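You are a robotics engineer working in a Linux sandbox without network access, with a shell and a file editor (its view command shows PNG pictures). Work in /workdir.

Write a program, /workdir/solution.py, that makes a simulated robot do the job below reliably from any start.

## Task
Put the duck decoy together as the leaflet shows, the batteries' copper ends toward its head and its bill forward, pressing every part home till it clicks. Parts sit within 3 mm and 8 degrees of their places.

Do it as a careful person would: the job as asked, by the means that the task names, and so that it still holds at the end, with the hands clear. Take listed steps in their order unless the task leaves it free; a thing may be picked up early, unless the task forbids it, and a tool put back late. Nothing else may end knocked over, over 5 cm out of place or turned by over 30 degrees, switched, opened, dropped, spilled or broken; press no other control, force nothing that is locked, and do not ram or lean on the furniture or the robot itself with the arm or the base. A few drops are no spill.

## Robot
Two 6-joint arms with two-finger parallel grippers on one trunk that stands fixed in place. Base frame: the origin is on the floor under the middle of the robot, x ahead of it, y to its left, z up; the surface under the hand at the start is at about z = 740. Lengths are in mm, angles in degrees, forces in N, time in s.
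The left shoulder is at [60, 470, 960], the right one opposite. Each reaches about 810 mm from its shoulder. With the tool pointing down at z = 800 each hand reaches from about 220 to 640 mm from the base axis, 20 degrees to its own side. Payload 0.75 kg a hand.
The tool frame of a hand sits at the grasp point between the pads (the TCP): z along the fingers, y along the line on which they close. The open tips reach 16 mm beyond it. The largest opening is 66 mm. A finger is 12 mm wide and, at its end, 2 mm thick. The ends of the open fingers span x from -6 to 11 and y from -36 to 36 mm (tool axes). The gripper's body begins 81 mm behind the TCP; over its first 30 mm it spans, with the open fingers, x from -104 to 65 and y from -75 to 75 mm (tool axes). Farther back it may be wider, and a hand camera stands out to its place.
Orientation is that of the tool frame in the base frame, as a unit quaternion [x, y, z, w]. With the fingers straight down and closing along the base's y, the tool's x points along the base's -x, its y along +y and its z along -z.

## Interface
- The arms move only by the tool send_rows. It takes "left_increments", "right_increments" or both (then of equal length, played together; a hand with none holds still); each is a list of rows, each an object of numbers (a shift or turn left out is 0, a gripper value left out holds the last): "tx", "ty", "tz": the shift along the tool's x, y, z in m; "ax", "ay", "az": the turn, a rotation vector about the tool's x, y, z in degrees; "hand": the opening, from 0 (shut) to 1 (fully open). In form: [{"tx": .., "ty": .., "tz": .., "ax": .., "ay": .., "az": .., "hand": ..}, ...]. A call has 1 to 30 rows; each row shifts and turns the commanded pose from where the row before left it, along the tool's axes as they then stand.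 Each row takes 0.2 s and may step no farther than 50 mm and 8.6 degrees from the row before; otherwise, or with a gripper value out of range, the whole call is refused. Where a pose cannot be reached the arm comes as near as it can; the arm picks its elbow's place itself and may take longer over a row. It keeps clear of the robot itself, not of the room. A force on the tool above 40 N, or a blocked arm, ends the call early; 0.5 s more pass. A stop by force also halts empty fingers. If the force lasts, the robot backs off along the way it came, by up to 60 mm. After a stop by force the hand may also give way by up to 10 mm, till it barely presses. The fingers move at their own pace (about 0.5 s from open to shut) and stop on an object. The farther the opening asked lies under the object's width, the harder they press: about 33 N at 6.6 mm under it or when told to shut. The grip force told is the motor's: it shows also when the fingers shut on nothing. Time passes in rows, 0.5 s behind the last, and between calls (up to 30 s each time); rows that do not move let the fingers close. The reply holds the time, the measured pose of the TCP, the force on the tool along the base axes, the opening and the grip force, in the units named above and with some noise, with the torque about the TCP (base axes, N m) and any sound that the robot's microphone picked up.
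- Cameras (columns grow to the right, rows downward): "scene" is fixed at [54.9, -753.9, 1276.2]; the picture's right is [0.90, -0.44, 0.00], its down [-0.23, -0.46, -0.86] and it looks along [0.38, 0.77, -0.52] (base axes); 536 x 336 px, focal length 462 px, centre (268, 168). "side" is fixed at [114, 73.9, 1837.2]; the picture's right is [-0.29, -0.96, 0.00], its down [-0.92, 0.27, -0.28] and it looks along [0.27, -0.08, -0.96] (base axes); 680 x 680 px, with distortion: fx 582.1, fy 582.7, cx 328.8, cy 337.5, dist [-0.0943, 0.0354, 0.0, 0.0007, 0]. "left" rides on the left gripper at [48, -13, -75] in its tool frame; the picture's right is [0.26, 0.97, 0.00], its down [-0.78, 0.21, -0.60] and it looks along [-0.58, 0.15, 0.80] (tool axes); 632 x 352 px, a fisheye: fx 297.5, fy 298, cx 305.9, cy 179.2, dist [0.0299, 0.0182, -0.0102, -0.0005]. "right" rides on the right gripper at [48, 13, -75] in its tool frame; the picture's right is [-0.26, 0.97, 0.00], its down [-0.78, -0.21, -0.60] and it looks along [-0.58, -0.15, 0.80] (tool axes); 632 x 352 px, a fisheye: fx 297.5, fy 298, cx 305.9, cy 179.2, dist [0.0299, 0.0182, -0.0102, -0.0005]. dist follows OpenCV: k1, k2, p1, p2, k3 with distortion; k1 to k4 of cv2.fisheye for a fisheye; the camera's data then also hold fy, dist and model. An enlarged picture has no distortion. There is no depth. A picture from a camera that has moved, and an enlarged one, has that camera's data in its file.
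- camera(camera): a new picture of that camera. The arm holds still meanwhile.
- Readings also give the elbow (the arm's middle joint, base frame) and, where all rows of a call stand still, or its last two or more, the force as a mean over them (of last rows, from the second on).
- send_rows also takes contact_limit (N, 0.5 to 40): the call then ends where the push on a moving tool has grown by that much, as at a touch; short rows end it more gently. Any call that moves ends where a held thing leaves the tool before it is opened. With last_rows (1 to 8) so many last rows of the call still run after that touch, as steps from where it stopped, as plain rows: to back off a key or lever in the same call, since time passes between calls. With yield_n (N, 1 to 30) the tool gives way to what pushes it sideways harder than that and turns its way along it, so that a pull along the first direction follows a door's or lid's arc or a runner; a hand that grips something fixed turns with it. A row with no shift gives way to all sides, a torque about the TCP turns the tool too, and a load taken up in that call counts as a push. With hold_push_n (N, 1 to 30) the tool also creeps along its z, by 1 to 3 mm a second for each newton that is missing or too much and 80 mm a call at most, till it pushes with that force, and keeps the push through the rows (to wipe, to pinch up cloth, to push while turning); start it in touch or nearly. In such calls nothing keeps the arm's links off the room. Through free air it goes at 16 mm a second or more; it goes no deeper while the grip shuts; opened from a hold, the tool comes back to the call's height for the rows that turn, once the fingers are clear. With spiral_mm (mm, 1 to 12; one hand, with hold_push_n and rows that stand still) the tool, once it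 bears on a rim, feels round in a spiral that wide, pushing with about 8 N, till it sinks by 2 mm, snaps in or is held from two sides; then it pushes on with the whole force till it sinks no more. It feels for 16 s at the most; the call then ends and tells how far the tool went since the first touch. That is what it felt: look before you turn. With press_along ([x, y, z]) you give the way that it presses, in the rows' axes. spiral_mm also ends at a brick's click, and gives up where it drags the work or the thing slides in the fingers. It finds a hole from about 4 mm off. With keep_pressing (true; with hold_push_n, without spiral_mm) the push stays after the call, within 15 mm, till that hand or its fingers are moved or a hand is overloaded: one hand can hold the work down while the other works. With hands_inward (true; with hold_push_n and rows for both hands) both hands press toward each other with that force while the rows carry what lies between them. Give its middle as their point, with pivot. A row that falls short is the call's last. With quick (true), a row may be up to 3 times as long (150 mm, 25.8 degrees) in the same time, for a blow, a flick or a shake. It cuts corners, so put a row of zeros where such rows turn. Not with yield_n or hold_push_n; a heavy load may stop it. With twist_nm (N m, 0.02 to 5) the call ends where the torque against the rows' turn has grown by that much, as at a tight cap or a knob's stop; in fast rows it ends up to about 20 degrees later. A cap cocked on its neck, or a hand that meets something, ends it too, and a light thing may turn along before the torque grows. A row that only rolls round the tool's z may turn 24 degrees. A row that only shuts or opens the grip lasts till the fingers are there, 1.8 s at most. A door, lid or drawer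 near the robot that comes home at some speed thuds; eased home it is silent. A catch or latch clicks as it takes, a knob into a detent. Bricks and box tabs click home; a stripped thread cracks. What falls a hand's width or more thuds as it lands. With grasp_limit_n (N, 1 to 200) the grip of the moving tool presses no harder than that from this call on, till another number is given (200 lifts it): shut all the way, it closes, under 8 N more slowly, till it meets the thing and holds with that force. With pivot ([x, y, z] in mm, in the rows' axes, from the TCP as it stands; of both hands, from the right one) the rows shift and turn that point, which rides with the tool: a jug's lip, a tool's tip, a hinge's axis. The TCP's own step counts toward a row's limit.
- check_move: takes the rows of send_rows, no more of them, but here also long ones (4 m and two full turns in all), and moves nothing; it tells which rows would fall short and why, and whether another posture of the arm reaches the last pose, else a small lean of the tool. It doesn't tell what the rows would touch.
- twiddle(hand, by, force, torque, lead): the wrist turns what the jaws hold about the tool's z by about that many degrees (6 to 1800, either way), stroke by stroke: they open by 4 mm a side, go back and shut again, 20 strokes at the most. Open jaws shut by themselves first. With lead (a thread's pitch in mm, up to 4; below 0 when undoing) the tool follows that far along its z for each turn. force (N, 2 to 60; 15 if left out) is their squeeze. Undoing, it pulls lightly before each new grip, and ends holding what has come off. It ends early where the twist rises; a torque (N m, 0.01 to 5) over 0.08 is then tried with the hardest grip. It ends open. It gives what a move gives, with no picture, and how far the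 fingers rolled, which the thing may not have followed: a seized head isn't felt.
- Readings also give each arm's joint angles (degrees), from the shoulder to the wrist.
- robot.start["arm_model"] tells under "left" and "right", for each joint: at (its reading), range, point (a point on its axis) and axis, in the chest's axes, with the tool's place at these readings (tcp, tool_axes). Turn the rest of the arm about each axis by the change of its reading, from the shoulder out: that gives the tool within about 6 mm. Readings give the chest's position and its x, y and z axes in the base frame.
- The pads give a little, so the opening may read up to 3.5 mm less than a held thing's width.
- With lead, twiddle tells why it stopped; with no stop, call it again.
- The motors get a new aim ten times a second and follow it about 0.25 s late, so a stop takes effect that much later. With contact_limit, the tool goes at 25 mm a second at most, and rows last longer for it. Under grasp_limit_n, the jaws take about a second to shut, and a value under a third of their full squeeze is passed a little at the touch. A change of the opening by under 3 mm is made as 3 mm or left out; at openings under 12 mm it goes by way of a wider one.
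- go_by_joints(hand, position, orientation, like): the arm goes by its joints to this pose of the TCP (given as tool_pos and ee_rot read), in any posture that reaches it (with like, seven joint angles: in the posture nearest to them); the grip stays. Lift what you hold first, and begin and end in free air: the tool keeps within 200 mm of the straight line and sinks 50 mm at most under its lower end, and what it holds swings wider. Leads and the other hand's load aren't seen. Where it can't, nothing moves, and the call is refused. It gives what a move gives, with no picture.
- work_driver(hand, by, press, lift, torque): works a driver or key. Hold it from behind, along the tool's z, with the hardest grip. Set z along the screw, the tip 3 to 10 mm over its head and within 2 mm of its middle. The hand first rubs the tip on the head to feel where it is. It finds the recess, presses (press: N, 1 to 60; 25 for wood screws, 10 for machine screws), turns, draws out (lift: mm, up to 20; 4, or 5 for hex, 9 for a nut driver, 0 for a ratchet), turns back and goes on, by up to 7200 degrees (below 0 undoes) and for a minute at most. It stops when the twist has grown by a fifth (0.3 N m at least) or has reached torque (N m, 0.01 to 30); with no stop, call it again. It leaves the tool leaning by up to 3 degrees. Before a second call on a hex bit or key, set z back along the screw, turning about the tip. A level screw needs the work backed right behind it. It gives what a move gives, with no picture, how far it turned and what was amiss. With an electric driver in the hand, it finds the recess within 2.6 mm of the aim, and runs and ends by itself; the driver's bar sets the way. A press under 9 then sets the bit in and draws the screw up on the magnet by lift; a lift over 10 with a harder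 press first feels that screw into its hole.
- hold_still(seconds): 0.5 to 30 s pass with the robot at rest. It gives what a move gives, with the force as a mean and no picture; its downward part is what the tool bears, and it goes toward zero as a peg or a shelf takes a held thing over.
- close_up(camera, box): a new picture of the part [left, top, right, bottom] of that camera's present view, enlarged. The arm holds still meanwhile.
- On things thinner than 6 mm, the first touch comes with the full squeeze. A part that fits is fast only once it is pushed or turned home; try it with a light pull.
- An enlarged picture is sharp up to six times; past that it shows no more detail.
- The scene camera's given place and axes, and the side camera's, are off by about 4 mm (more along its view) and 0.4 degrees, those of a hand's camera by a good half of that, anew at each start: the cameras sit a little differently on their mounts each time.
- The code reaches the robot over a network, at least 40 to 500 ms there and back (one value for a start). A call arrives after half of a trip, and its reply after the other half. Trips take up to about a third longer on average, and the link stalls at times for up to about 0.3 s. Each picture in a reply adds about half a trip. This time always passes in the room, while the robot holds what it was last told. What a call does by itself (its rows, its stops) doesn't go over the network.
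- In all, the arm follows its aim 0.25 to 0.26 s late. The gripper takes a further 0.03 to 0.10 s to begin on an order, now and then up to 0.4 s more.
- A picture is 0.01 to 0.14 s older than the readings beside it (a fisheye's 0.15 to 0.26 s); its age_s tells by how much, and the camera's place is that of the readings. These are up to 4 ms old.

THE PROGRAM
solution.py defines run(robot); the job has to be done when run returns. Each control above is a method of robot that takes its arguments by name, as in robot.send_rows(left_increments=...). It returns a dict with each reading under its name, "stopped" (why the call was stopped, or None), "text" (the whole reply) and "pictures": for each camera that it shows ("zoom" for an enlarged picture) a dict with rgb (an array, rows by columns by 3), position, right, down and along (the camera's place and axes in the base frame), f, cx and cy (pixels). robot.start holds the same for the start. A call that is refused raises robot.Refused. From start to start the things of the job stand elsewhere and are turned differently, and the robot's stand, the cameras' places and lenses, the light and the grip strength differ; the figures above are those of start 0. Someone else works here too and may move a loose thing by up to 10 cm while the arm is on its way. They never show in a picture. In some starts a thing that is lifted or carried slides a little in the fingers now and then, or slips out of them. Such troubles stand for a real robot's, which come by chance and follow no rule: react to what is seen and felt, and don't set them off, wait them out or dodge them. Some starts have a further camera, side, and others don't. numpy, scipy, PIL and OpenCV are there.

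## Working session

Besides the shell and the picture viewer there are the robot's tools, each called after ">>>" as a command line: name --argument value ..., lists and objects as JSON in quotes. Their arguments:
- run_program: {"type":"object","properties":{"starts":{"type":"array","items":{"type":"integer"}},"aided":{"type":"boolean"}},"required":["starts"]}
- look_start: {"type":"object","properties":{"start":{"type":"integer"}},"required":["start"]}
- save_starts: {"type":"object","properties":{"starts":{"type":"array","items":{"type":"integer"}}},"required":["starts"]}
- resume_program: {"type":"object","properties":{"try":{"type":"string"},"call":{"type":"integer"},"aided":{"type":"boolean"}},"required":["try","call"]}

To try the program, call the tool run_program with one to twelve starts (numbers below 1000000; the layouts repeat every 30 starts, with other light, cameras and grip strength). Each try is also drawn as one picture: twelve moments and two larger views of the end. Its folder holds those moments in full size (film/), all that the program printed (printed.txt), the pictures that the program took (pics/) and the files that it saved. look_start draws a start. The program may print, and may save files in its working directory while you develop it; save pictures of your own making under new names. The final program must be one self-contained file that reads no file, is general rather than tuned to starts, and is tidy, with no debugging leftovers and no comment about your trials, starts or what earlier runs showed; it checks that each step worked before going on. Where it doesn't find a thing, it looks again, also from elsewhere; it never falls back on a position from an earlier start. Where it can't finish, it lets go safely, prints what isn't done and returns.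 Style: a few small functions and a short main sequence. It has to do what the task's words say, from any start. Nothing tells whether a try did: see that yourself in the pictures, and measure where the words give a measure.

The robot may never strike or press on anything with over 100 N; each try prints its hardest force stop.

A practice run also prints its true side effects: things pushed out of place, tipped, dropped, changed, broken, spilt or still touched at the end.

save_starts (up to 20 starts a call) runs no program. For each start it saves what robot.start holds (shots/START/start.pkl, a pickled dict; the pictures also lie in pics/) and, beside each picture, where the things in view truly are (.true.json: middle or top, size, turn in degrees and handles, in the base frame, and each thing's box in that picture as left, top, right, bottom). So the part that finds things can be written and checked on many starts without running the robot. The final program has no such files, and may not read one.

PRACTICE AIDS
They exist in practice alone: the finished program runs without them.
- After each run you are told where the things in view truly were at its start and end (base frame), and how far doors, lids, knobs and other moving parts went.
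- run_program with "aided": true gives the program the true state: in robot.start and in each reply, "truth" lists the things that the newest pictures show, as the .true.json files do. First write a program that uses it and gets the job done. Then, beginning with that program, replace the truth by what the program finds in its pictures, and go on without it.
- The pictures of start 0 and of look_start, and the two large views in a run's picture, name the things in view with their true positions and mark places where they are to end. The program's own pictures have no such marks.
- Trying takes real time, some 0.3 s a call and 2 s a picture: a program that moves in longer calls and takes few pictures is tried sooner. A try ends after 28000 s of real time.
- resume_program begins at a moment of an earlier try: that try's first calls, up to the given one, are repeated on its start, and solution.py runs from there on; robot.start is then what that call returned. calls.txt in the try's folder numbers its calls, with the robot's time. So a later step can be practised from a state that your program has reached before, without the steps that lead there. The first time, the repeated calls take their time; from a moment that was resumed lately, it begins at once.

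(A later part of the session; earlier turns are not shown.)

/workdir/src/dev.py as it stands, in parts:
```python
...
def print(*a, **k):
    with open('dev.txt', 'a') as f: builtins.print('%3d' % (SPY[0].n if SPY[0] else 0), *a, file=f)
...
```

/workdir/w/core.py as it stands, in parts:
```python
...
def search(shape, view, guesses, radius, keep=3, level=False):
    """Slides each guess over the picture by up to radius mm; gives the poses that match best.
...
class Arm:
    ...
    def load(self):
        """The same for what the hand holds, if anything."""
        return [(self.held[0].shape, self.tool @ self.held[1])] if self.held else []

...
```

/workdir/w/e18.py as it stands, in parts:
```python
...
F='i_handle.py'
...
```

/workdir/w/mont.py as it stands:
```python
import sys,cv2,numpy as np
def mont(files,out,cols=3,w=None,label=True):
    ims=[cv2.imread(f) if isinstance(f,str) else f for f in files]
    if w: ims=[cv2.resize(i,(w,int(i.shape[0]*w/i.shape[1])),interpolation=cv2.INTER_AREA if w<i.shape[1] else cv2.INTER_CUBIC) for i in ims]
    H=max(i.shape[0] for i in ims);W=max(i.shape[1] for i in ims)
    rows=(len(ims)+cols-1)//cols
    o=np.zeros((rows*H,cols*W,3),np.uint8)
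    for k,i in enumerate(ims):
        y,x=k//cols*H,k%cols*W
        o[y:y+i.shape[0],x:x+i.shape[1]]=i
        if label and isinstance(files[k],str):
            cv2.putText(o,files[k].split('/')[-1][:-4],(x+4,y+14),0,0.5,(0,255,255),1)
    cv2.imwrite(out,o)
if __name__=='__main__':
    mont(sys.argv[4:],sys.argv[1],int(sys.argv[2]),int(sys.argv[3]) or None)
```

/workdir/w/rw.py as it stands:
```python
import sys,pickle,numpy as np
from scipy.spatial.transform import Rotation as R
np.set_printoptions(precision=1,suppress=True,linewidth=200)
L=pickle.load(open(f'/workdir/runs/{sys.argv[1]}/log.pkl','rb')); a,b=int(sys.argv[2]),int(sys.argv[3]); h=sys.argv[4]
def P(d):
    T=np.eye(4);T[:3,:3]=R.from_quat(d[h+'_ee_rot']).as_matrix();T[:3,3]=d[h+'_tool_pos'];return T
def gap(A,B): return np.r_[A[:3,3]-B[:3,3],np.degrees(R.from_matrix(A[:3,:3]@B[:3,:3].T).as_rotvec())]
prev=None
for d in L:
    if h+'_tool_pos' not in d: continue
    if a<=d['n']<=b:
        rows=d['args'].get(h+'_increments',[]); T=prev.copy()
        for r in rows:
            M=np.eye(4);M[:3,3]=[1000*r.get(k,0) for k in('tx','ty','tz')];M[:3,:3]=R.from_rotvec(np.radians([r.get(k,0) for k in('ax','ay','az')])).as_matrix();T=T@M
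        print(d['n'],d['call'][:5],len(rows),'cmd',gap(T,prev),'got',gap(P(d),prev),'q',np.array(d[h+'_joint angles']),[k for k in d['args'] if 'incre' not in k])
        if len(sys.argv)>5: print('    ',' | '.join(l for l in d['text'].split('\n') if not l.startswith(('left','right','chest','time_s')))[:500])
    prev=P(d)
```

```bash
cd /workdir/w; awk '$1>=305 && $1<=470' ../runs/049_start130/dev.txt | grep -v "survey\|blob\|opened" | sed 's/  */ /g' | cut -c1-190 | head -110; python rw.py 049_start130 349 359 left
```

```text
306 in hand [-2.2 -0.5 2.7 -1. -2. 0.2] 1.00 66 slid [-2.5 -0.4 3.4 -1. -1.9 0.2] 1.00 66
307 receiver 3 held L26[-0.3 -0. -1. ] [371.8 97.1 841.9]
313 in hand [ 0.1 0. -0. -0. 0.2 0. ] 1.00 66 slid [-0. 0.4 0.4 -1.3 1. -0.3] 1.00 67
313 duck [-0.2 -1.1 -0. 0.1 -0.1 -0. ] 0.99 194
316 duck [-0.8 0.3 0.2 -0.2 0. -0.1] 0.87 232
316 second [-0. -0.1 -0.5 -0.9 0.8 -1. ] 2 0.94 110
319 ** None stopped in row 7 (left hand): the held thing left the tool; the comman []
320 the left arm was stopped: stopped in row 7 (left hand): the held thing left the tool; the commanded pose is now the measured one
323 back [ 0.6 -0.7 -11.3]
330 duck [-0.1 0.4 0.5 -0. -0. -0. ] 0.82 388
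330 duck [ 0.1 -0. -0.1 0.2 0.2 0.1] 0.87 421
330 on duck [-56.1 -1. -14.3 149.1 -0.1 4. ] 0.85 0.80 84
330 receiver 125 L14[-0.2 0.2 -1. ] R26[-0.6 0.7 -0.4] L14[ 0.1 -0.8 -0.6] R14[-0. 1. 0.1] L26[ 0.1 -1. -0.1] R25[-0.5 0.9 -0. ] L26[ 0.1 -0.8 -0.7] L26[-0.3 -0. -1. ] [372.5 96.3 849.2]
334 look receiver [ 0.9 -1.8 0.1 0. 3.5 0.2] 0.82 136
335 settle [-1.4 -0.6 -1.6] [[0.03, 0.16, -0.37], [-0.02, 0.13, -0.26]]
336 settle [-0.9 -0.6 -1.1] [[-0.06, 0.16, -0.37], [-0.02, 0.05, -0.26]]
337 at grasp [ 1.7 -1.3 9. -0.8 -0.6 0.2] [ 5.1 -6.3 2. ]
338 width 0.0 14 [ 3. -0.9 12.5 -1.2 -0.9 0.3] [ 3.3 -2.6 0.3]
340 back [-0. 0.2 -9.5]
341 the fingers missed the receiver
348 duck [-0.5 0.3 0.5 -0. 0. -0. ] 0.82 394
348 duck [-0.2 0.1 -0.2 0.1 0.1 -0. ] 0.89 358
348 on duck [-56.9 -1.1 -15.9 58.4 -2. 2. ] 0.97 0.94 104
348 receiver 42 L14[ 0.1 -0.5 -0.9] R25[ 0.7 0.3 -0.6] L26[ 0.6 -0.7 -0.3] L26[-0.5 -0. -0.9] [371.7 96.3 847.5]
352 look receiver [ 0.1 0.5 1.2 -1.5 -0.1 0.9] 0.85 96
353 settle [ 0.1 -0.3 0.3] [[0.05, 0.16, -0.6], [-0.02, 0.25, -0.11]]
354 at grasp [ 4.3 1.5 8.9 -0.5 -0.3 0.2] [-11.3 20.6 15.6]
355 ** None stopped in row 1 (left hand): the force on the tool passed its limit a []
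356 the left arm was stopped: stopped in row 1 (left hand): the force on the tool passed its limit at 87 N (the readings are from after the stop); the commanded pose is now the measured one
358 back [ 0.2 -1. -8.4]
359 receiver 40 L14[ 0.1 -0.5 -0.8] R25[-0.2 0.7 -0.7] L26[ 0.2 -0.7 -0.7] L26[-0.3 -0. -1. ] [371.8 96.7 848.7]
363 look receiver [-0.2 0.8 1.2 -0.7 0. 1.5] 0.85 89
364 settle [ 1.8 -1. 1.6] [[0.1, 0.2, -0.36], [0.02, 0.2, -0.22]]
365 settle [ 1.2 -0.7 1.1] [[0.1, 0.16, -0.36], [0.09, 0.2, -0.06]]
366 settle [ 0.8 -0.2 0.2] [[0.1, 0.14, -0.36], [0.14, 0.2, -0.09]]
367 at grasp [ 4.8 1.2 8.1 -0.5 -1. 0.4] [-4.5 13.7 12.3]
368 width 0.0 14 [ 2.1 -0.6 8.5 -0.7 -0.5 -0.1] [-10.8 17.1 14.9]
370 back [ 1.4 -0.8 -9.4]
371 the fingers missed the receiver
378 duck [-0.1 0.3 0.6 -0. -0.1 0.1] 0.91 348
378 duck [-0.1 -0.2 -0.2 0.1 0.1 0.2] 0.83 310
400 duck [-0.3 0.1 0.3 0.1 -0.1 0.1] 0.81 351
400 duck [-0.2 -0.1 0.3 0.1 -0. 0.1] 0.89 408
400 on duck [-56.4 -2.2 -14.2 149.9 -0.2 1.3] 0.91 0.75 54
400 receiver 98 L14[-0.2 -0.5 -0.9] R14[0.1 1. 0. ] L26[ 0.5 -0.3 -0.8] R25[-0. 1. 0.] L26[ 0.6 -0.8 -0.2] L26[-0.3 -0. -1. ] [372.2 95.2 849.3]
404 wide [-1.1 2.2 -0.3 3.4 4.5 -2.9] 0.92 98 True
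404 look receiver [-1.1 2.2 -0.3 3.4 4.5 -2.9] 0.92 98
405 settle [ 0.3 -0.6 -1.8] [[0.12, 0.1, -0.28], [0.14, 0.01, 0.05]]
406 at grasp [ 5.1 3.9 9.7 -0.5 -0.4 0.7] [-0.5 12.3 20. ]
407 width 0.0 14 [ 6.9 3.2 5.9 -0.5 -0.9 1. ] [ 4.3 4.8 13.2]
409 back [-1.6 1. -9.8]
410 the fingers missed the receiver
417 duck [-0.2 0.3 0.6 0. -0.1 0.2] 0.85 404
417 duck [-0.2 -0.1 -0.6 0.1 0.2 0. ] 0.89 314
417 on duck [-57. -2.3 -14.7 146. -0.6 -0.8] 0.93 0.88 76
417 receiver 137 L14[-0.2 0.2 -1. ] R26[-0.3 0.8 -0.6] L14[ 0.2 -1. -0. ] R14[-0.2 1. 0. ] L26[ 0.7 -0.7 -0.2] R25[-0.4 0.9 -0.1] L26[ 0.7 -0.5 -0.4] L26[-0.3 -0. -1. ] [371.6 95.1 848.7]
421 look receiver [ 1.7 -1.8 1.2 -0.2 0.4 2.5] 0.82 136
422 settle [-0.7 -1.3 3.9] [[-0.01, 0.3, -0.08], [0.14, 0.01, 0.26]]
423 settle [ 0.1 0.5 -1.6] [[0.04, 0.3, -0.08], [0.14, 0.07, 0.02]]
424 at grasp [ 0.9 -2.4 6.9 -0.5 -0.4 -0. ] [ 5.7 -5.8 1.6]
425 width 13.0 14 [ 0.4 -2.4 7.1 -0.6 -0.5 -0.2] [ 3.9 -3.9 0.8]
427 in hand [-1.1 -1.5 1. 0.1 -1.9 -2. ] 0.71 42 slid [-0.3 -3.1 -1.2 4.8 -0.5 1.5] 0.93 42
427 wide [ 3.5 0.2 0.8 -0.5 -4.7 -3.1] 0.95 43 False
428 receiver 42 held R14[-0.3 0.9 -0.4] L26[-0.1 -0.9 -0.4] L26[-0. -0. -1.] [399.1 -17. 869.1]
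432 in hand [-0.1 -1.1 -0.1 4.2 1. 2.5] 0.93 41 slid [ 0.2 -1.1 -0.8 3.3 1.9 2. ] 0.93 41
436 look receiver [ 0.7 1.2 -3.7 1.3 -0. -1.6] 0.99 108
437 settle [ 1.4 0.3 -0.4] [[-0.05, -0.1, -0.07], [0.01, 0.11, 0.07]]
438 at grasp [ 0.8 0. -1.1 0.1 -0.1 0.2] [-2.9 -2.4 1.3]
439 width 12.8 14 [ 1.2 0.3 -1.4 0. -0.1 -0. ] [-1.9 -2.3 1.2]
441 back [ 0.9 -0.6 -7. ]
444 in hand [-0. -1. -0.1 -0.5 1.1 -0.3] 0.94 34 slid [-0.1 -1.6 0.1 1.8 0.8 1.9] 0.97 34
445 receiver 30 held L26[ 0.8 -0.5 -0.2] L26[ 0. 0. -1.] [375.4 -95.6 890.1]
450 in hand [-0. 0.1 -0.2 -0.1 -0.3 -0.5] 1.00 33 slid [ 0.4 0.4 -1.2 0.4 1.2 -0.5] 1.00 34
455 wide [ 3.5 -3.7 -1.3 2.3 2.5 0.5] 0.58 170 False
455 look receiver [ 2.7 -3.3 -1.4 1.9 2.1 0.4] 0.57 170
455 label turned [ 0.5 0. -0.1 0. ] 1.00
455 the receiver is not as it was seen before
465 back [ -1. 0.4 -11. ]
349 send_ 2 cmd [0. 0. 0. 0. 0. 0.] got [-1.1  0.2  5.  -0.4 -0.6 -0.3] q [33.7 16.9  0.  55.4 18.2 99.2 53.9] []
350 go_by 0 cmd [0. 0. 0. 0. 0. 0.] got [-0.1  0.1  0.2  0.   0.   0. ] q [33.7 16.9  0.  55.4 18.2 99.2 53.9] ['hand', 'position', 'like', 'orientation']
351 send_ 17 cmd [ -47.4  -34.1 -217.    -8.8  -50.3 -100.9] got [ -45.6  -36.8 -217.3   -8.6  -50.2 -101.1] q [ 39.5  12.2   0.  108.4  32.5  42.6 -77.1] []
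353 send_ 7 cmd [ -1.8 -19.7 -51.1  -0.5   1.5   0.6] got [  0.3 -19.8 -35.8  -1.6   0.1   0.5] q [ 41.2  17.7   0.  108.7  38.5  36.4 -81.9] []
354 send_ 6 cmd [  6.2 -15.   -8.3  -1.   -0.9   0.1] got [ 4.9 -8.4 -6.5 -0.6 -0.3  0.4] q [ 41.6  19.7   0.  107.4  39.8  35.2 -82.6] []
355 send_ 2 cmd [0. 0. 0. 0. 0. 0.] got [-5.  -2.3  1.5 -0.3  0.7  0.1] q [ 42.   19.3   0.  107.7  40.4  35.5 -82.3] []
356 go_by 0 cmd [0. 0. 0. 0. 0. 0.] got [-0.4  0.4 -0.1 -0.1  0.2 -0.2] q [ 42.   19.3   0.  107.7  40.4  35.7 -82.2] ['hand', 'position', 'like', 'orientation']
357 hold_ 0 cmd [0. 0. 0. 0. 0. 0.] got [ 0.4 -0.5  0.3  0.1 -0.1  0.1] q [ 42.   19.3   0.  107.6  40.3  35.6 -82.1] ['seconds']
358 send_ 4 cmd [-2.4  7.8 12.1  0.   0.2  0. ] got [-1.3  5.   6.8  0.1  0.1 -0. ] q [ 41.6  18.    0.  108.1  39.5  36.6 -81.4] []
359 send_ 8 cmd [-1.9 29.7 40.6  0.5  0.   0.2] got [-1.4 30.6 42.1  0.3  0.1  0.2] q [ 38.3  10.3   0.  110.1  35.7  42.8 -78.9] []
```

```bash
cd /workdir/w; cat sv.py | head -40
```

```text
from dv import *
import sys,core
from mont import mont
ims=[]
cols,w=int(sys.argv[1]),int(sys.argv[2])
for a in sys.argv[3:]:
    if '_' in a: V,duck=views(a);run=a;continue
    raw=a.endswith('r');n=int(a.rstrip('r'));v=min(V,key=lambda v:abs(v.n-n))
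    im=draw(v,[] if raw else [(getattr(core,k),v.camera@T) for k,(T,sc) in getattr(v,'fits',{}).items() if sc>0],scale=w/v.rgb.shape[1])
    cv2.putText(im,'%s %d'%(run,v.n),(4,14),0,.5,(0,255,255),1);ims.append(im)
mont(ims,'/workdir/w/a.png',cols)
```

```bash
cd /workdir/w; cat > gs.py <<'E'
import sys,glob,re,numpy as np
R=[]
for t in sys.argv[1:]:
  for f in sorted(glob.glob(f'/workdir/runs/{t}_start*/dev.txt')):
    at=None;part=''
    for l in open(f):
        l=re.sub(r' +',' ',l).replace('[ ','[').strip()
        m=re.match(r'\d+ (battery|receiver|hatch|head|wing) \d+ (held )?([LR]\d+)',l)
        if m: part=m[1]+(' H' if m[2] else ' T')+m[3]
        m=re.match(r'(\d+) at grasp \[([^\]]*)\] \[([^\]]*)\]',l)
        if m: at=(f.split('/')[3],m[1],part,np.array(m[2].split(),float)[:3],np.array(m[3].split(),float))
        m=re.match(r'\d+ width (\S+) (\S+)',l)
        if m and at: R.append((*at,float(m[1]),float(m[2])));at=None
        if 'force on the tool' in l and 'arm was' in l and at: R.append((*at,-1,-1));at=None
d=np.array([np.linalg.norm(r[3]) for r in R]);F=np.array([np.linalg.norm(r[4]) for r in R])
print(len(R),'miss',np.percentile(d,[50,90,99]).round(1),'force',np.percentile(F,[50,90,99]).round(1))
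for k in np.argsort(-d)[:26]: print(*R[k][:3],'%.1f mm'%d[k],'%.0f N'%F[k],R[k][5:])
print('by force')
for k in np.argsort(-F)[:10]: print(*R[k][:3],'%.1f mm'%d[k],'%.0f N'%F[k],R[k][5:])
E
python gs.py 036 037 038 039 042 044 045 048 049; cd ../runs; for t in 036 037 038 039 042 044 045 048 049; do python - $t <<'E'
import sys,glob,pickle,re
for f in sorted(glob.glob(f'{sys.argv[1]}_start*/log.pkl')):
    for d in pickle.load(open(f,'rb')):
        m=re.search(r'limit at (\d+) N',str(d.get('stopped')))
        if m: print(f[:-8],d['n'],m[1],[k for k in d['args'] if 'incre' not in k],str(d['args'].get('left_increments',d['args'].get('right_increments'))[0])[:40])
E
done
```

```text
1009 miss [1.3 2.7 4.6] force [3.3 5.4 8.3]
049_start130 406 receiver TL14 11.6 mm 23 N (0.0, 14.0)
049_start130 354 receiver TL14 10.0 mm 28 N (-1, -1)
049_start130 367 receiver TL14 9.5 mm 19 N (0.0, 14.0)
049_start130 337 receiver TL14 9.3 mm 8 N (0.0, 14.0)
049_start130 424 receiver TL14 7.4 mm 8 N (13.0, 14.0)
045_start110 403 wing TL15 5.9 mm 3 N (14.8, 15.0)
037_start72 431 wing TL15 5.3 mm 3 N (15.0, 15.0)
042_start101 521 wing TR15 4.9 mm 3 N (15.4, 15.0)
048_start136 268 receiver TL26 4.7 mm 2 N (25.0, 26.0)
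037_start79 434 wing TL15 4.7 mm 2 N (14.8, 15.0)
045_start114 420 wing TL15 4.6 mm 3 N (15.0, 15.0)
048_start135 468 wing HR15 4.5 mm 4 N (15.0, 15.0)
042_start98 311 hatch TL47 4.5 mm 2 N (46.8, 47.0)
038_start81 485 wing TL15 4.4 mm 2 N (14.7, 15.0)
039_start88 361 head TL35 4.4 mm 4 N (34.8, 35.0)
049_start140 291 receiver TL26 4.3 mm 3 N (24.7, 26.0)
039_start90 599 wing TR15 4.2 mm 2 N (14.8, 15.0)
044_start105 131 battery TR26 4.2 mm 6 N (25.1, 26.0)
039_start90 475 head TL35 4.1 mm 1 N (35.0, 35.0)
036_start65 188 receiver HR26 4.0 mm 4 N (24.8, 26.0)
045_start114 206 receiver TL26 4.0 mm 1 N (24.9, 26.0)
049_start137 262 receiver HR26 4.0 mm 6 N (25.2, 26.0)
044_start102 204 battery HL26 4.0 mm 4 N (25.2, 26.0)
038_start83 163 battery TR50 3.9 mm 2 N (48.8, 50.0)
036_start71 97 battery TR50 3.9 mm 2 N (49.0, 50.0)
042_start96 489 wing TR15 3.9 mm 3 N (15.0, 15.0)
by force
049_start130 354 receiver TL14 10.0 mm 28 N (-1, -1)
049_start130 406 receiver TL14 11.6 mm 23 N (0.0, 14.0)
049_start130 367 receiver TL14 9.5 mm 19 N (0.0, 14.0)
039_start94 328 head TR35 2.1 mm 15 N (34.4, 35.0)
036_start68 130 battery TR26 2.5 mm 13 N (25.2, 26.0)
039_start94 185 battery TR26 1.3 mm 10 N (24.8, 26.0)
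039_start93 262 hatch TL47 0.8 mm 10 N (46.9, 47.0)
037_start77 171 receiver TL25 0.5 mm 9 N (24.9, 25.0)
042_start98 382 head TL35 0.9 mm 8 N (35.3, 35.0)
049_start130 337 receiver TL14 9.3 mm 8 N (0.0, 14.0)
037_start78 389 43 [] {'tx': 0.0012, 'ty': -0.0014, 'tz': 0.00
038_start83 442 40 [] {'tx': 0.0001, 'ty': 0.0037, 'tz': -0.00
042_start98 426 40 [] {'tx': 0.0023, 'ty': 0.0039, 'tz': -0.00
044_start106 284 50 [] {'tx': 0.0013, 'ty': -0.0001, 'tz': -0.0
045_start112 382 40 [] {'tx': -0.0001, 'ty': 0.0035, 'tz': 0.00
049_start130 355 87 [] {'hand': 0.0}
049_start137 561 40 ['hold_push_n', 'spiral_mm', 'press_along'] {}
```

```bash
cd /workdir/w; awk '$1>=337 && $1<=500' ../runs/049_start137/dev.txt | grep -v "survey\|blob\|opened\|settle\| duck \|back" | sed 's/  */ /g' | cut -c1-150 | head -90; python sv.py 3 420 049_start137 354 357 374 377 419 466 >/dev/null 2>&1; echo done
```

```text
337 look receiver [ 0.1 0.3 1.6 0.6 -0.7 0.7] 1.00 200
337 STATE s3 call 337 time 744.9 real 831
338 hatch 8 L47[-0. -0.7 -0.7] L47[ 0. -0.7 -0.7] [510.5 46.4 744.1]
344 look hatch [-0.5 -0.8 0. -0.1 -0.2 0. ] 0.87 631
350 at grasp [-0.9 0.2 0.7 0. -0.1 -0.2] [-3.8 2.9 2.3]
351 width 46.8 47 [-0.1 -1. 0.8 -0.1 -0.2 0.1] [-4.2 3.2 2. ]
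353 in hand [-0.8 0.4 -0.3 0.5 -5.4 -0.1] 0.54 613 slid [ 14.4 -9.9 -16.1 2.1 40.9 1.1] 0.76 679
353 wide [-0.6 -3.7 1.6 -1.7 -0.2 0.5] 0.81 553 False
354 hatch 1 held L48[ 0.1 -1. -0.1] [ 422.8 -105. 864.5]
357 in hand [-0.2 -0.1 -0.2 -0.1 0.3 -0. ] 0.74 675 slid [ 0. -0.9 -1.5 -0.9 0.2 -0.1] 0.75 668
357 wide [ 1.8 13. -0.9 -0.5 0.2 1.9] 0.85 601 False
360 wide [ 2.6 4.8 8.6 -17.9 -0.4 1.9] 0.47 1129 False
360 second [-2.5 2.9 -0.3 -0.2 -0. -0.7] 2 0.57 1406
364 above [-0.3 0.3 -0.5 -0.2 0. -0.1] F [-3.6 3.2 0.9]
365 in 1 [ 0.6 -1. 8.6 -0.9 -0.8 -0.2] F [-4.2 4.4 5.7] 46.8 False
367 felt [ 0. 1.2 7. -2.3 -1.7 -4.4] F [-1.2 1.7 -0.4] 46.8 False
369 felt [-3.4 -3. 6. -4.4 -2.4 -4.9] F [-1.7 0.2 1.7] 46.8 False
369 the hatch caught on its way in
371 hatch 2 held L48[ 0.1 -1. -0.1] [ 422.8 -105. 864.5]
374 in hand [-0.2 -0. -0. -0. 0.3 0. ] 0.44 621 slid [-1.3 0.1 -2.3 -2.5 -0.6 0.1] 0.87 582
377 wide [ 8.4 -0.9 -0.1 -34.7 1.2 11.4] 0.50 1272 False
377 second [-0. -0.2 0. 0. 0. 0.6] 2 0.58 1213
381 above [-0.6 0.2 -1. 0. -0.1 0.1] F [-3.5 3.6 1.8]
382 in 1 [ 2.5 -0.8 8.3 -0.8 -0.8 -0. ] F [-2.6 2.4 4.4] 46.8 False
384 felt [ 2.7 -0.1 7.4 -2.5 -1.8 -3. ] F [-2.5 3.7 0.5] 46.8 False
386 felt [ 1.4 -4.3 6.5 -5.2 -2.8 -1.6] F [-3.2 2.9 0.4] 46.8 False
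386 the hatch caught on its way in
388 hatch 2 held L48[ 0. -1. -0.1] [ 422.8 -105. 864.5]
391 in hand [-0.2 -0. -0.2 0.2 -0.1 -0.2] 0.54 584 slid [-1.5 0.5 -0.3 1.1 -0.5 0.1] 0.82 586
394 wide [ -0.9 1.1 3.2 -32.6 2.6 9.1] 0.55 1181 False
394 second [ 1.1 -1.9 0.2 0.2 -0. -0.2] 2 0.56 1201
397 above [ 0.5 -0.3 -0.4 0.1 -0.4 -0.2] F [ 0.8 -0.1 3.1]
398 in 1 [ 0.4 -1.1 9.3 -0.6 -0.7 0.2] F [-1.2 3.5 4.6] 46.8 False
398 the hatch caught on its way in
400 hatch 3 held L48[ 0. -1. -0.1] [ 422.8 -105. 864.5]
403 in hand [ 0.1 -0.1 -0.5 0.1 -0. -0.3] 0.83 595 slid [ 0.3 -0.2 -1.2 0.7 -0.1 -0.2] 0.84 590
406 wide [ 2.2 -3. 0.1 -35.1 2.7 12.6] 0.53 1274 False
406 second [ 1.2 3.3 -0.5 -0.4 0.1 1. ] 2 0.61 1168
411 above [-0.6 -0.2 0.2 0. 0.6 -0.1] F [ 4.2 -4.7 -3.3]
412 in 1 [ 1.2 -2.1 9. -1. -0.7 -0.1] F [-3.2 4. 4.6] 46.8 False
414 felt [12. 2.4 8.1 -2.4 -2.1 -4. ] F [-1.1 1.2 -0.7] 46.8 False
414 the hatch caught on its way in
430 near [ 56.2 334.8 -119.3 0.3 0.4 -141.8] 0.99 0.98 624
430 hatch 8 L47[ 0.4 -0.5 -0.7] L47[ 0. -0.7 -0.7] [479. 229.8 745.3]
434 look hatch [ 0.6 -0.6 0. -1.2 -0.3 -0.1] 0.85 651
437 at grasp [-1.1 1.3 1.8 -0.2 -0.2 0.1] [-3. 1.6 1.8]
438 width 46.8 47 [-1. -0.8 2. -0.4 -0. -0.2] [-2.8 1.1 0.3]
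440 in hand [ 0. 0. -0.6 -0.2 -3.2 0.2] 0.52 629 slid [-3.2 -0.5 1.9 -0.7 0.9 0.1] 0.80 562
441 hatch 1 held L48[-0. -0.7 -0.7] [ 422.8 -105. 864.5]
445 in hand [-0.1 0.1 -0.3 -0.1 -0.6 -0. ] 0.81 563 slid [-0.3 0.1 -0.3 -0.2 -1.1 -0. ] 0.80 563
448 wide [ 0.3 3.3 1.4 1.8 0.6 -0.1] 0.57 1173 False
448 second [ 0.6 -0.2 0. -0.4 0.2 -0.3] 2 0.59 1189
455 above [-1.5 1.7 -3.9 0.4 0.3 0.1] F [-4.2 3.7 -1. ]
456 in 1 [-1.3 -0.2 3.8 -0.1 -0.1 -0.4] F [-4.7 5.6 3.4] 46.8 False
458 felt [-0.9 -7.3 -0.7 -1.6 0.3 2.3] F [-0.3 0.9 -1.8] 47.0 False
458 the hatch caught on its way in
460 hatch 1 held L48[ 0. -0.7 -0.7] [ 422.8 -105. 864.5]
463 in hand [ 0.9 0.1 0.5 -0.3 0.9 1.1] 0.52 577 slid [ 1.8 -1. -6.5 1. 0.9 1.2] 0.82 577
466 wide [ 1.6 3.1 0.8 1.6 0.1 -0.6] 0.72 1350 False
466 second [ 1.6 3.1 0.8 1.6 0.1 -0.6] 2 0.71 1350
472 above [ 0.2 -0.2 2.2 -0.2 0.2 0.1] F [ 3.7 -5.3 -0.7]
473 in 1 [ 1.2 -1. 2.7 -0.6 0.2 0.3] F [-3.7 6.8 11.1] 46.8 False
474 ** None stopped in row 3 (left hand): it sank and bears again, or is held from [[-0.4, -0.5, -1.4]]
475 felt [ 0.2 -1.1 2.4 -0.8 -1. 1.6] F [-1.1 1.8 -0.7] 47.3 False
476 press 8 [ 0.1 -1.2 2.2 -0.4 -0.1 0.5] F [-2.4 2.8 9.1] 47.0 False [0. 0. 0.]
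477 press 14 [ 0.2 -1.2 2. -0.4 -0.1 0.5] F [-1.8 0.5 13.9] 47.0 False [ 0. -0. 0.]
478 press 20 [ 0.2 -1.1 1.9 -0.4 0.1 0.4] F [ 1.6 -4.2 17.2] 47.0 False [ 0. -0. 0.]
482 poke right [-0. -0. -1.]
488 look hatch [ 1.2 1.4 -1.6 -0.3 -0.2 -0.3] 0.97 462
490 at grasp [ 1. 1.2 3.7 0.2 -0.3 0. ] [ 1. 0.4 12.8]
491 press 8 [-0.2 -0.2 0. 0. 0. 0. ] F [-0.5 -0.2 10.1] 0.0 False [0. 0. 0.]
492 press 14 [-0.2 -0.1 -0.1 0.1 -0.1 0. ] F [ 3.4 2.9 18.3] 0.0 False [0.2 0.2 0. ]
493 press 20 [-0.5 -0. 0. 0.1 -0.1 0. ] F [ 0.5 0.1 20.9] 0.0 False [0.3 0.3 0. ]
494 ** snap None []
494 press 26 [-0.6 -0.1 -1.2 0. -0.1 0. ] F [ 5. 3.8 23.5] 0.0 True [0.8 0.3 0. ]
499 look hatch [ 0.7 -0.1 -0.3 -0.5 0.2 -0.3] 0.96 473
499 STATE s4 call 499 time 1165.0 real 1313
500 head 25 R35[ 0.5 -0.5 -0.7] L35[-0.4 -0.7 -0.6] L35[ 0.7 -0.4 -0.6] [ 551. -422.2 757.8]
done
```

```bash
cd /workdir/w; python sv.py 3 430 049_start137 353r 353 440r 440 360 463; awk '$1>=540 && $1<=608' ../runs/049_start137/dev.txt | grep -v "survey\|blob\|opened\|settle\| duck \|back" | sed 's/  */ /g' | cut -c1-150 | head -40
```

```text
545 something is in the left hand's way
546 head 4 held L35[ 0.7 -0.4 -0.6] [ 529.8 -103.8 866.3]
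549 in hand [-0.3 -0.8 -0.1 -0.2 0.1 0.4] 0.37 163 slid [-2.5 -0.7 0.2 0.5 2.5 0.5] 0.74 155
549 wide [ 1.3 -1.4 1.8 1.6 2.1 5.6] 0.75 162 False
552 wide [-0.2 0.3 6.4 0.8 0.3 5.6] 0.51 383 False
552 second [-0.2 0.3 6.5 0.8 0.3 5.3] 2 0.50 383
557 above [ 0.6 0.5 -0.1 -0.4 -0.4 -0.1] F [ 5.5 -8.2 3.9]
558 in 10 [ 1.9 -0.7 7.9 -0.4 -0.5 0.2] F [-6.5 9.4 6.5] 34.3 False
559 ** None stopped in row 3 (left hand): it sank and bears again, or is held from [[0.2, -0.3, -5.0]]
560 felt [ 2.1 -1.1 12.5 -0.2 -0.8 0.2] F [ 0.1 -1.5 0.2] 34.3 False
561 ** None stopped in row 3 (left hand): the force on the tool passed its limit a [[0.7, -0.5, -1.4]]
562 felt [ 3. -1.5 10.9 -1.3 -2.3 0.7] F [-2.7 1.7 1.2] 34.3 False
563 press 8 [ 3.4 -1.7 11.1 -0.2 0.1 0. ] F [-5.7 8.8 12.2] 34.3 False [0. 0. 0.]
564 press 14 [ 3.4 -1.7 11.1 -0.2 -0.2 0.1] F [ 0.7 -1.9 16.1] 34.3 False [ 0. -0. 0.]
565 press 20 [ 3.1 -1.5 10.9 -0.3 -0.2 -0.2] F [ 5.7 -4.4 22.1] 34.3 False [ 0. -0. 0.]
566 the head caught on its way in
568 head 8 held L35[ 0.7 -0.4 -0.5] [ 529.8 -103.8 866.3]
571 in hand [-0.1 -0.5 -0.1 0. -0. -0.1] 0.23 164 slid [ 4.2 -0.7 2.3 -0.2 1.4 -0.4] 0.76 163
571 wide [-0.7 -0.4 -4.8 0.6 1.3 1.4] 0.76 163 False
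574 wide [-2.8 0.5 -5.1 1. 0.9 1.1] 0.52 402 False
574 second [-3. 0.2 -5.1 0.2 1.6 2.2] 2 0.52 403
580 above [-0.3 -0.6 -0.3 0. 0. -0.2] F [-2.5 3.8 0.7]
581 in 10 [-1.7 -0.5 -1. -0.2 0.3 -0.1] F [-1.1 1.8 3.3] 34.3 False
582 in 4 [-0.2 -1.9 5.4 -0.7 0.2 0. ] F [-9.4 12.1 4. ] 34.3 False
583 in -2 [-0.3 -1.3 6. -1.1 -0.1 -0.1] F [-1.4 1. 5.6] 34.3 False
584 press 8 [-0.3 -1.8 2.5 -0.5 -0. -0.5] F [-0.1 1.2 10. ] 34.3 False [0. 0. 0.]
585 press 14 [-0.5 -1.7 1.8 -0.3 -0.1 -0.4] F [ 2.9 -3.4 14.3] 34.3 False [0. 0. 0.]
586 press 20 [-0.4 -1.2 1.1 -0.3 0.2 -0.3] F [ 7.3 -7.3 17.1] 34.3 False [ 0. -0. 0.]
590 poke right [ 0.2 0.2 -1. ]
597 wide [ 1.7 0.5 3.2 1.5 1.5 -0.5] 0.71 300 False
597 look head [ 1.7 0.5 3.2 1.5 1.5 -0.5] 0.72 300
600 at grasp [ 0.6 -0.1 0.5 -0.1 -0.3 0.2] [1. 0.3 6.3]
601 press 8 [ 0.1 0. -0.2 0.2 -0.3 0.1] F [ 0.3 0.1 11.3] 0.0 False [0. 0. 0.]
602 press 14 [-0.5 -0.3 -0.2 0.2 -0.3 0.1] F [ 3.3 3.2 15. ] 0.0 False [-0.1 -0. 0. ]
603 ** snap None []
603 press 20 [-3.5 -3. -3.1 -0.5 0.4 0.2] F [-2.8 -1.1 13.9] 0.0 True [0.3 0.2 0. ]
608 wide [ 0.9 -1.7 1.4 2.4 0.3 -0.8] 0.74 293 False
608 look head [ 0.9 -1.6 1.4 2.4 0.3 -0.8] 0.73 291
608 STATE s5 call 608 time 1401.3 real 1559
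```

View /workdir/w/a.png

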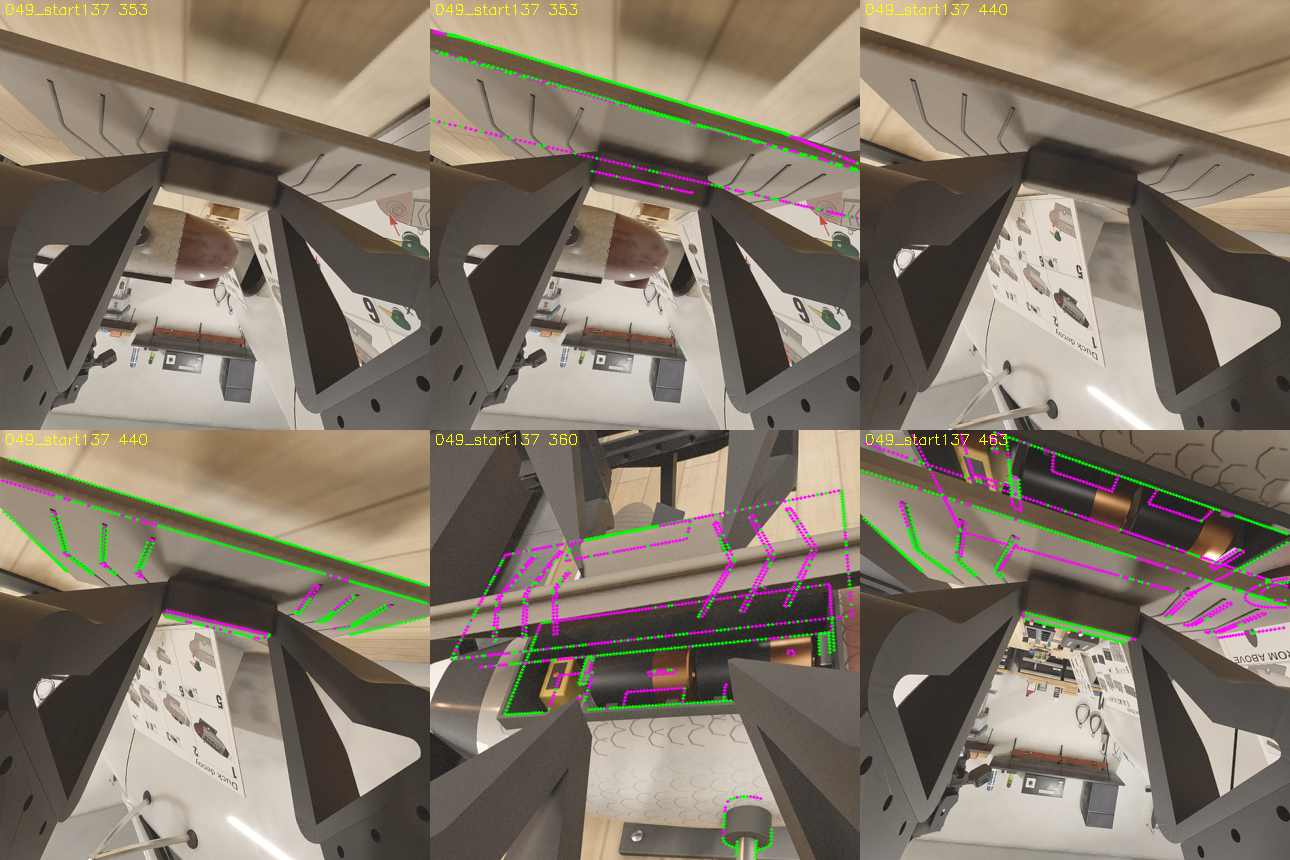

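```bash
cd /workdir/w; cat ../src/res.sh ../src/x6.py; grep -n "duck \[" ../runs/049_start137/dev.txt | head -1 | cut -c1-330; awk '$1>=528 && $1<=580' ../runs/049_start137/dev.txt | grep -v "survey\|blob\|opened\|back" | sed 's/  */ /g' | cut -c1-130 | head -34; python sv.py 3 430 049_start137 535 538 549 552 571 574
```

```text
#!/bin/bash
cd /workdir/src; echo "STATE = '/workdir/runs/$1/$2.pkl'" > state.py; ./build.sh state.py x2.py; python3 -c "
import pickle;print('call',pickle.load(open('/workdir/runs/$1/$2.pkl','rb'))['n'])"
_insert = insert
DROP = {}
def insert(bench, part, arm, grasp, place):
    k = bench.parts.index(part)
    if not DROP:
        rng = np.random.default_rng(int(bench.duck[0, 3] * 1000)); DROP['rng'] = rng; DROP['which'] = list(rng.choice(6, 2, replace=False))
    if k in DROP['which']:
        DROP['which'].remove(k); rng = DROP['rng']
        T = shift(*place.out * place.clear + [*rng.normal(0, [20, 12]), rng.uniform(15, 50)]) @ place.pose @ inv(arm.held[1])
        bench.travel(bench.use(arm), arm.joints(T))
        print('DROP', part.name, gap(arm.tool @ arm.held[1], bench.duck))
        arm.grip(50 if arm.width < 30 else 66); arm.send([{}] * 4); arm.grip(0)
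        raise Trouble('dropped on purpose')
    _insert(bench, part, arm, grasp, place)
17: 60 duck [ 422.8 -105.   864.5    0.     0.     0.6] 2.8489146791068265 [ 1.5  0.1  0.2 -3.5 -1.2  1.4 -1.8 -2.8  0.9  0.1  0.   0. ] [-0.9  0.2 -0.5  1.7  2.1  1.5 -1.5 -1.5  0.1 -0.1  0.1  0. ]
528 in hand [ 0.8 0.4 -0.1 -0.4 1.2 2.2] 0.88 171 slid [ 0.8 0.4 -0.1 -0.4 1.2 2.1] 0.88 171
529 head 3 held L36[ 0.7 -0.4 -0.6] [ 529.8 -103.8 866.3]
535 in hand [-0.6 -0.3 0.4 0.1 0.9 -0. ] 0.60 159 slid [-0. -0.4 -0.4 0.3 2.7 -0.5] 0.73 159
535 wide [-0.4 -0.2 0.3 0.8 2.7 0.8] 0.73 158 False
535 duck [ 0.1 -0.4 1.5 -0. -0.1 -0. ] 0.94 101
538 duck [ 0.6 -1. 0.8 0. -0.1 -0.1] 0.96 81
538 wide [-0.6 0.4 0.5 -1.6 -0.2 -5. ] 0.67 352 False
538 second [-0.7 0.5 0.4 -1.4 0.2 -2.2] 2 0.67 354
541 settle [-1.5 -1.1 -3.4] [[0.14, -0.2, -0.12], [-0.05, -0.02, 0.37]]
542 settle [-1.6 -1.1 -2.1] [[0.14, -0.38, -0.12], [-0.05, -0.02, 0.6]]
543 settle [-1.1 -1.3 0.6] [[0.11, -0.48, -0.12], [-0.05, -0.02, 0.6]]
544 settle [-0.6 -1.6 6.5] [[0.1, -0.35, -0.12], [-0.05, -0.02, 0.6]]
545 settle [-0. 0.6 -8.3] [[0.1, -0.35, -0.12], [-0.05, -0.26, 0.37]]
545 something is in the left hand's way
546 head 4 held L35[ 0.7 -0.4 -0.6] [ 529.8 -103.8 866.3]
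549 in hand [-0.3 -0.8 -0.1 -0.2 0.1 0.4] 0.37 163 slid [-2.5 -0.7 0.2 0.5 2.5 0.5] 0.74 155
549 wide [ 1.3 -1.4 1.8 1.6 2.1 5.6] 0.75 162 False
549 duck [-0.3 -0.3 1.8 -0. -0.2 -0. ] 0.99 117
552 duck [ 1.4 -0.2 1.3 0.2 -0. -0.2] 0.90 136
552 wide [-0.2 0.3 6.4 0.8 0.3 5.6] 0.51 383 False
552 second [-0.2 0.3 6.5 0.8 0.3 5.3] 2 0.50 383
555 settle [-0.6 -1.9 1.8] [[0.05, -0.47, -0.12], [-0.05, -0.26, 0.6]]
556 settle [-0.5 -1. 2.5] [[0.07, -0.36, -0.12], [-0.05, -0.26, 0.6]]
557 settle [ 0.6 0.5 -0.1] [[0.07, -0.36, -0.12], [-0.05, -0.07, 0.36]]
557 above [ 0.6 0.5 -0.1 -0.4 -0.4 -0.1] F [ 5.5 -8.2 3.9]
558 in 10 [ 1.9 -0.7 7.9 -0.4 -0.5 0.2] F [-6.5 9.4 6.5] 34.3 False
559 ** None stopped in row 3 (left hand): it sank and bears again, or is held from [[0.2, -0.3, -5.0]]
560 felt [ 2.1 -1.1 12.5 -0.2 -0.8 0.2] F [ 0.1 -1.5 0.2] 34.3 False
561 ** None stopped in row 3 (left hand): the force on the tool passed its limit a [[0.7, -0.5, -1.4]]
562 felt [ 3. -1.5 10.9 -1.3 -2.3 0.7] F [-2.7 1.7 1.2] 34.3 False
563 press 8 [ 3.4 -1.7 11.1 -0.2 0.1 0. ] F [-5.7 8.8 12.2] 34.3 False [0. 0. 0.]
564 press 14 [ 3.4 -1.7 11.1 -0.2 -0.2 0.1] F [ 0.7 -1.9 16.1] 34.3 False [ 0. -0. 0.]
565 press 20 [ 3.1 -1.5 10.9 -0.3 -0.2 -0.2] F [ 5.7 -4.4 22.1] 34.3 False [ 0. -0. 0.]
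566 the head caught on its way in
```

View /workdir/w/a.png

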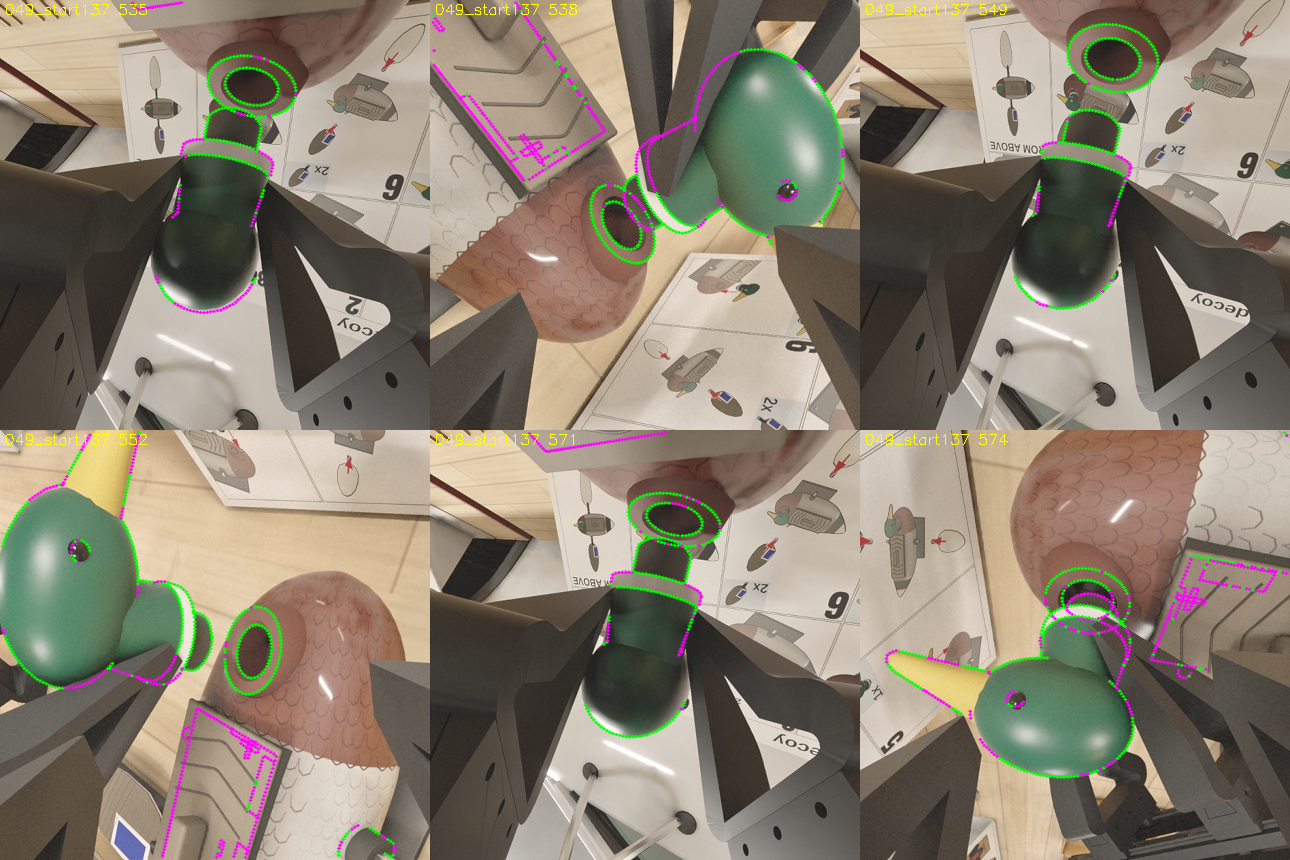

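```bash
cd /workdir/w; python rw.py 049_start137 532 558 left | cut -c1-170; cat > creep.py <<'E'
import sys,glob,pickle,re,numpy as np
out=[]
for t in sys.argv[1:]:
  for f in sorted(glob.glob(f'/workdir/runs/{t}_start*/log.pkl')):
    L=pickle.load(open(f,'rb')); V={v['n']:v for v in pickle.load(open(f.replace('log.pkl','views.pkl'),'rb'))['views']}
    dev=open(f.replace('log.pkl','dev.txt')).read().split('\n'); own=None
    for l in dev:
        if ' in hand ' in l: own=int(l.split()[0])
        m=re.search(r'(\d+) +second .*\] (\d) (\S+)',l)
        if m and own and int(m[1])>own:
            n=int(m[1]); h=V[own]['arm']
            P=[(d['n'],np.array(d[h+'_tool_pos'])) for d in L if own-1<=d['n']<=n and h+'_tool_pos' in d]
            out.append((np.linalg.norm(P[-1][1]-P[0][1]),f.split('/')[3],own,h,(P[-1][1]-P[0][1]).round(1),m[3]))
d=np.array([o[0] for o in out]); print(len(d),np.percentile(d,[50,90,99]).round(1))
for o in sorted(out,key=lambda o:-o[0])[:14]: print(*o[1:])
E
python creep.py 044 045 048 049
```

```text
532 go_by 0 cmd [0. 0. 0. 0. 0. 0.] got [ 0.   0.  -0.1  0.   0.1 -0.1] q [33.2 39.3  0.  83.9 54.6 73.9 86.7] ['hand', 'position', 'like', 'orientation']
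533 send_ 30 cmd [ 176.7 -133.2   71.4   18.4 -105.4  -72.6] got [ 177.7 -130.7   67.2   18.9 -104.4  -72.2] q [ 51.   54.7   0.   37.2 -20.4  47.   44.5] []
534 send_ 7 cmd [-26.2 -60.7 -12.3   5.3 -12.2 -10.6] got [-26.8 -64.2 -12.1   5.5 -12.  -11.3] q [ 57.1  65.6   0.   21.9 -28.2  46.3  37. ] []
536 go_by 0 cmd [0. 0. 0. 0. 0. 0.] got [ 0.2 -0.2  0.4 -0.2 -0.1  0. ] q [ 57.1  65.6   0.   21.7 -28.2  46.3  37. ] ['hand', 'position', 'like', 'orientation']
537 send_ 0 cmd [0. 0. 0. 0. 0. 0.] got [ 0.1 -0.1  0.1  0.   0.   0. ] q [ 57.1  65.7   0.   21.6 -28.2  46.4  37. ] []
539 go_by 0 cmd [0. 0. 0. 0. 0. 0.] got [ 0.1  0.  -0.3  0.   0.   0. ] q [ 57.1  65.8   0.   21.5 -28.2  46.4  37. ] ['hand', 'position', 'like', 'orientation']
540 send_ 0 cmd [0. 0. 0. 0. 0. 0.] got [ 0.   0.  -0.4  0.   0.   0. ] q [ 57.1  65.8   0.   21.4 -28.2  46.4  37. ] []
541 send_ 4 cmd [-2.3 -2.8 14.4 -1.5 -3.7  1.9] got [ -2.7   0.  -14.1   0.4  -2.9   2.1] q [ 58.3  64.8   0.   27.3 -36.9  43.2  45.6] []
542 send_ 3 cmd [ 1.1  0.6  1.9  0.1 -0.3 -0.1] got [-0.2  0.   1.3  0.2 -0.2 -0.2] q [ 58.3  64.6   0.   27.6 -37.   43.   45.3] []
543 send_ 3 cmd [ 0.7  0.5  1.2 -0.1 -0.2  0.1] got [ 0.5 -0.2  2.8 -0.2 -0.2 -0.1] q [ 58.3  64.4   0.   27.8 -37.3  42.7  45.6] []
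544 send_ 3 cmd [ 0.8  0.1  1.9 -0.2 -0.2  0.1] got [ 0.5 -0.2  5.9 -0.3 -0.2 -0. ] q [ 58.2  64.3   0.   26.9 -36.9  43.2  44.9] []
545 send_ 4 cmd [ -2.7   2.9 -43.8   2.9   1.7  -0. ] got [  0.5   2.  -14.9   0.7   0.3   0.4] q [ 58.2  64.8   0.   28.5 -37.9  42.3  46.2] []
546 hold_ 0 cmd [0. 0. 0. 0. 0. 0.] got [0.1 0.  0.  0.  0.  0. ] q [ 58.2  64.8   0.   28.4 -37.9  42.3  46.2] ['seconds']
547 go_by 0 cmd [0. 0. 0. 0. 0. 0.] got [-0.2 -0.3 -1.4  0.2 -0.2 -0.2] q [ 58.3  64.9   0.   28.7 -38.6  42.   46.6] ['hand', 'position', 'like', 'orientation']
548 send_ 4 cmd [ 1.  -1.5 67.1 -3.3 -1.7  0.2] got [-0.5 -0.9 30.8 -0.9  0.1 -0.1] q [ 58.2  64.    0.   24.7 -35.2  45.4  42.8] []
550 go_by 0 cmd [0. 0. 0. 0. 0. 0.] got [ 0.4 -0.1  2.4 -0.2 -0.1  0.1] q [ 58.2  63.9   0.   24.5 -35.2  45.5  42.8] ['hand', 'position', 'like', 'orientation']
551 send_ 0 cmd [0. 0. 0. 0. 0. 0.] got [ 0.2 -0.2  3.7 -0.3 -0.2 -0.1] q [ 58.2  63.7   0.   24.3 -35.2  45.5  42.8] []
553 go_by 0 cmd [0. 0. 0. 0. 0. 0.] got [ 0.1 -0.1  2.2 -0.1 -0.1  0.1] q [ 58.2  63.6   0.   24.3 -35.1  45.5  42.8] ['hand', 'position', 'like', 'orientation']
554 send_ 0 cmd [0. 0. 0. 0. 0. 0.] got [ 0.1 -0.1  2.3 -0.2 -0.1 -0.1] q [ 58.2  63.4   0.   24.2 -35.1  45.6  42.8] []
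555 send_ 6 cmd [ -4.2   2.1 -31.9  -1.1  -2.2  -5.4] got [ -4.5   0.4 -37.1  -0.7  -1.9  -5.2] q [ 57.4  58.5   0.   42.3 -43.   30.1  50.4] []
556 send_ 3 cmd [ 0.4  0.4  0.3 -0.1 -0.1  0. ] got [ 0.1  0.9  0.7 -0.   0.  -0.1] q [ 57.3  58.2   0.   42.8 -43.1  29.9  50.5] []
557 send_ 4 cmd [ -3.2   3.9 -40.6   3.    1.7   0.2] got [ 0.8  1.3 -2.8 -0.1 -0.6  0. ] q [ 57.3  58.    0.   43.9 -45.   29.   52.3] []
558 send_ 5 cmd [ 0.2 -4.5 -1.8 -1.  -0.3 -0.3] got [ 1.3 -1.2 -1.9 -0.  -0.   0.3] q [ 57.3  58.9   0.   42.5 -44.8  29.6  52.2] []
261 [1.8 3.4 5. ]
044_start102 133 left [ 0.7 -1.3  6.4] 0.49
049_start137 549 left [ 0.6 -0.3  6.1] 0.50
044_start105 296 right [-0.1 -1.1 -5.3] 0.59
045_start113 432 left [ 0.4  1.5 -4.4] 0.60
048_start136 541 right [-1.9 -0.8 -4.1] 0.95
044_start103 415 left [-0.3  1.1 -4.3] 0.58
048_start130 481 left [-0.1  1.1 -4.3] 0.55
049_start137 571 left [-1.3  0.  -4.2] 0.52
049_start141 375 left [-0.8  1.6  4. ] 0.57
048_start132 496 right [-1.4  0.5  4.1] 0.75
048_start134 436 left [-0.1  1.4 -4. ] 0.60
045_start112 118 right [-0.2 -0.9 -4.1] 0.67
044_start106 531 right [-1.9 -0.5 -3.6] 0.89
045_start117 352 left [ 0.2  1.1 -3.7] 0.67
```

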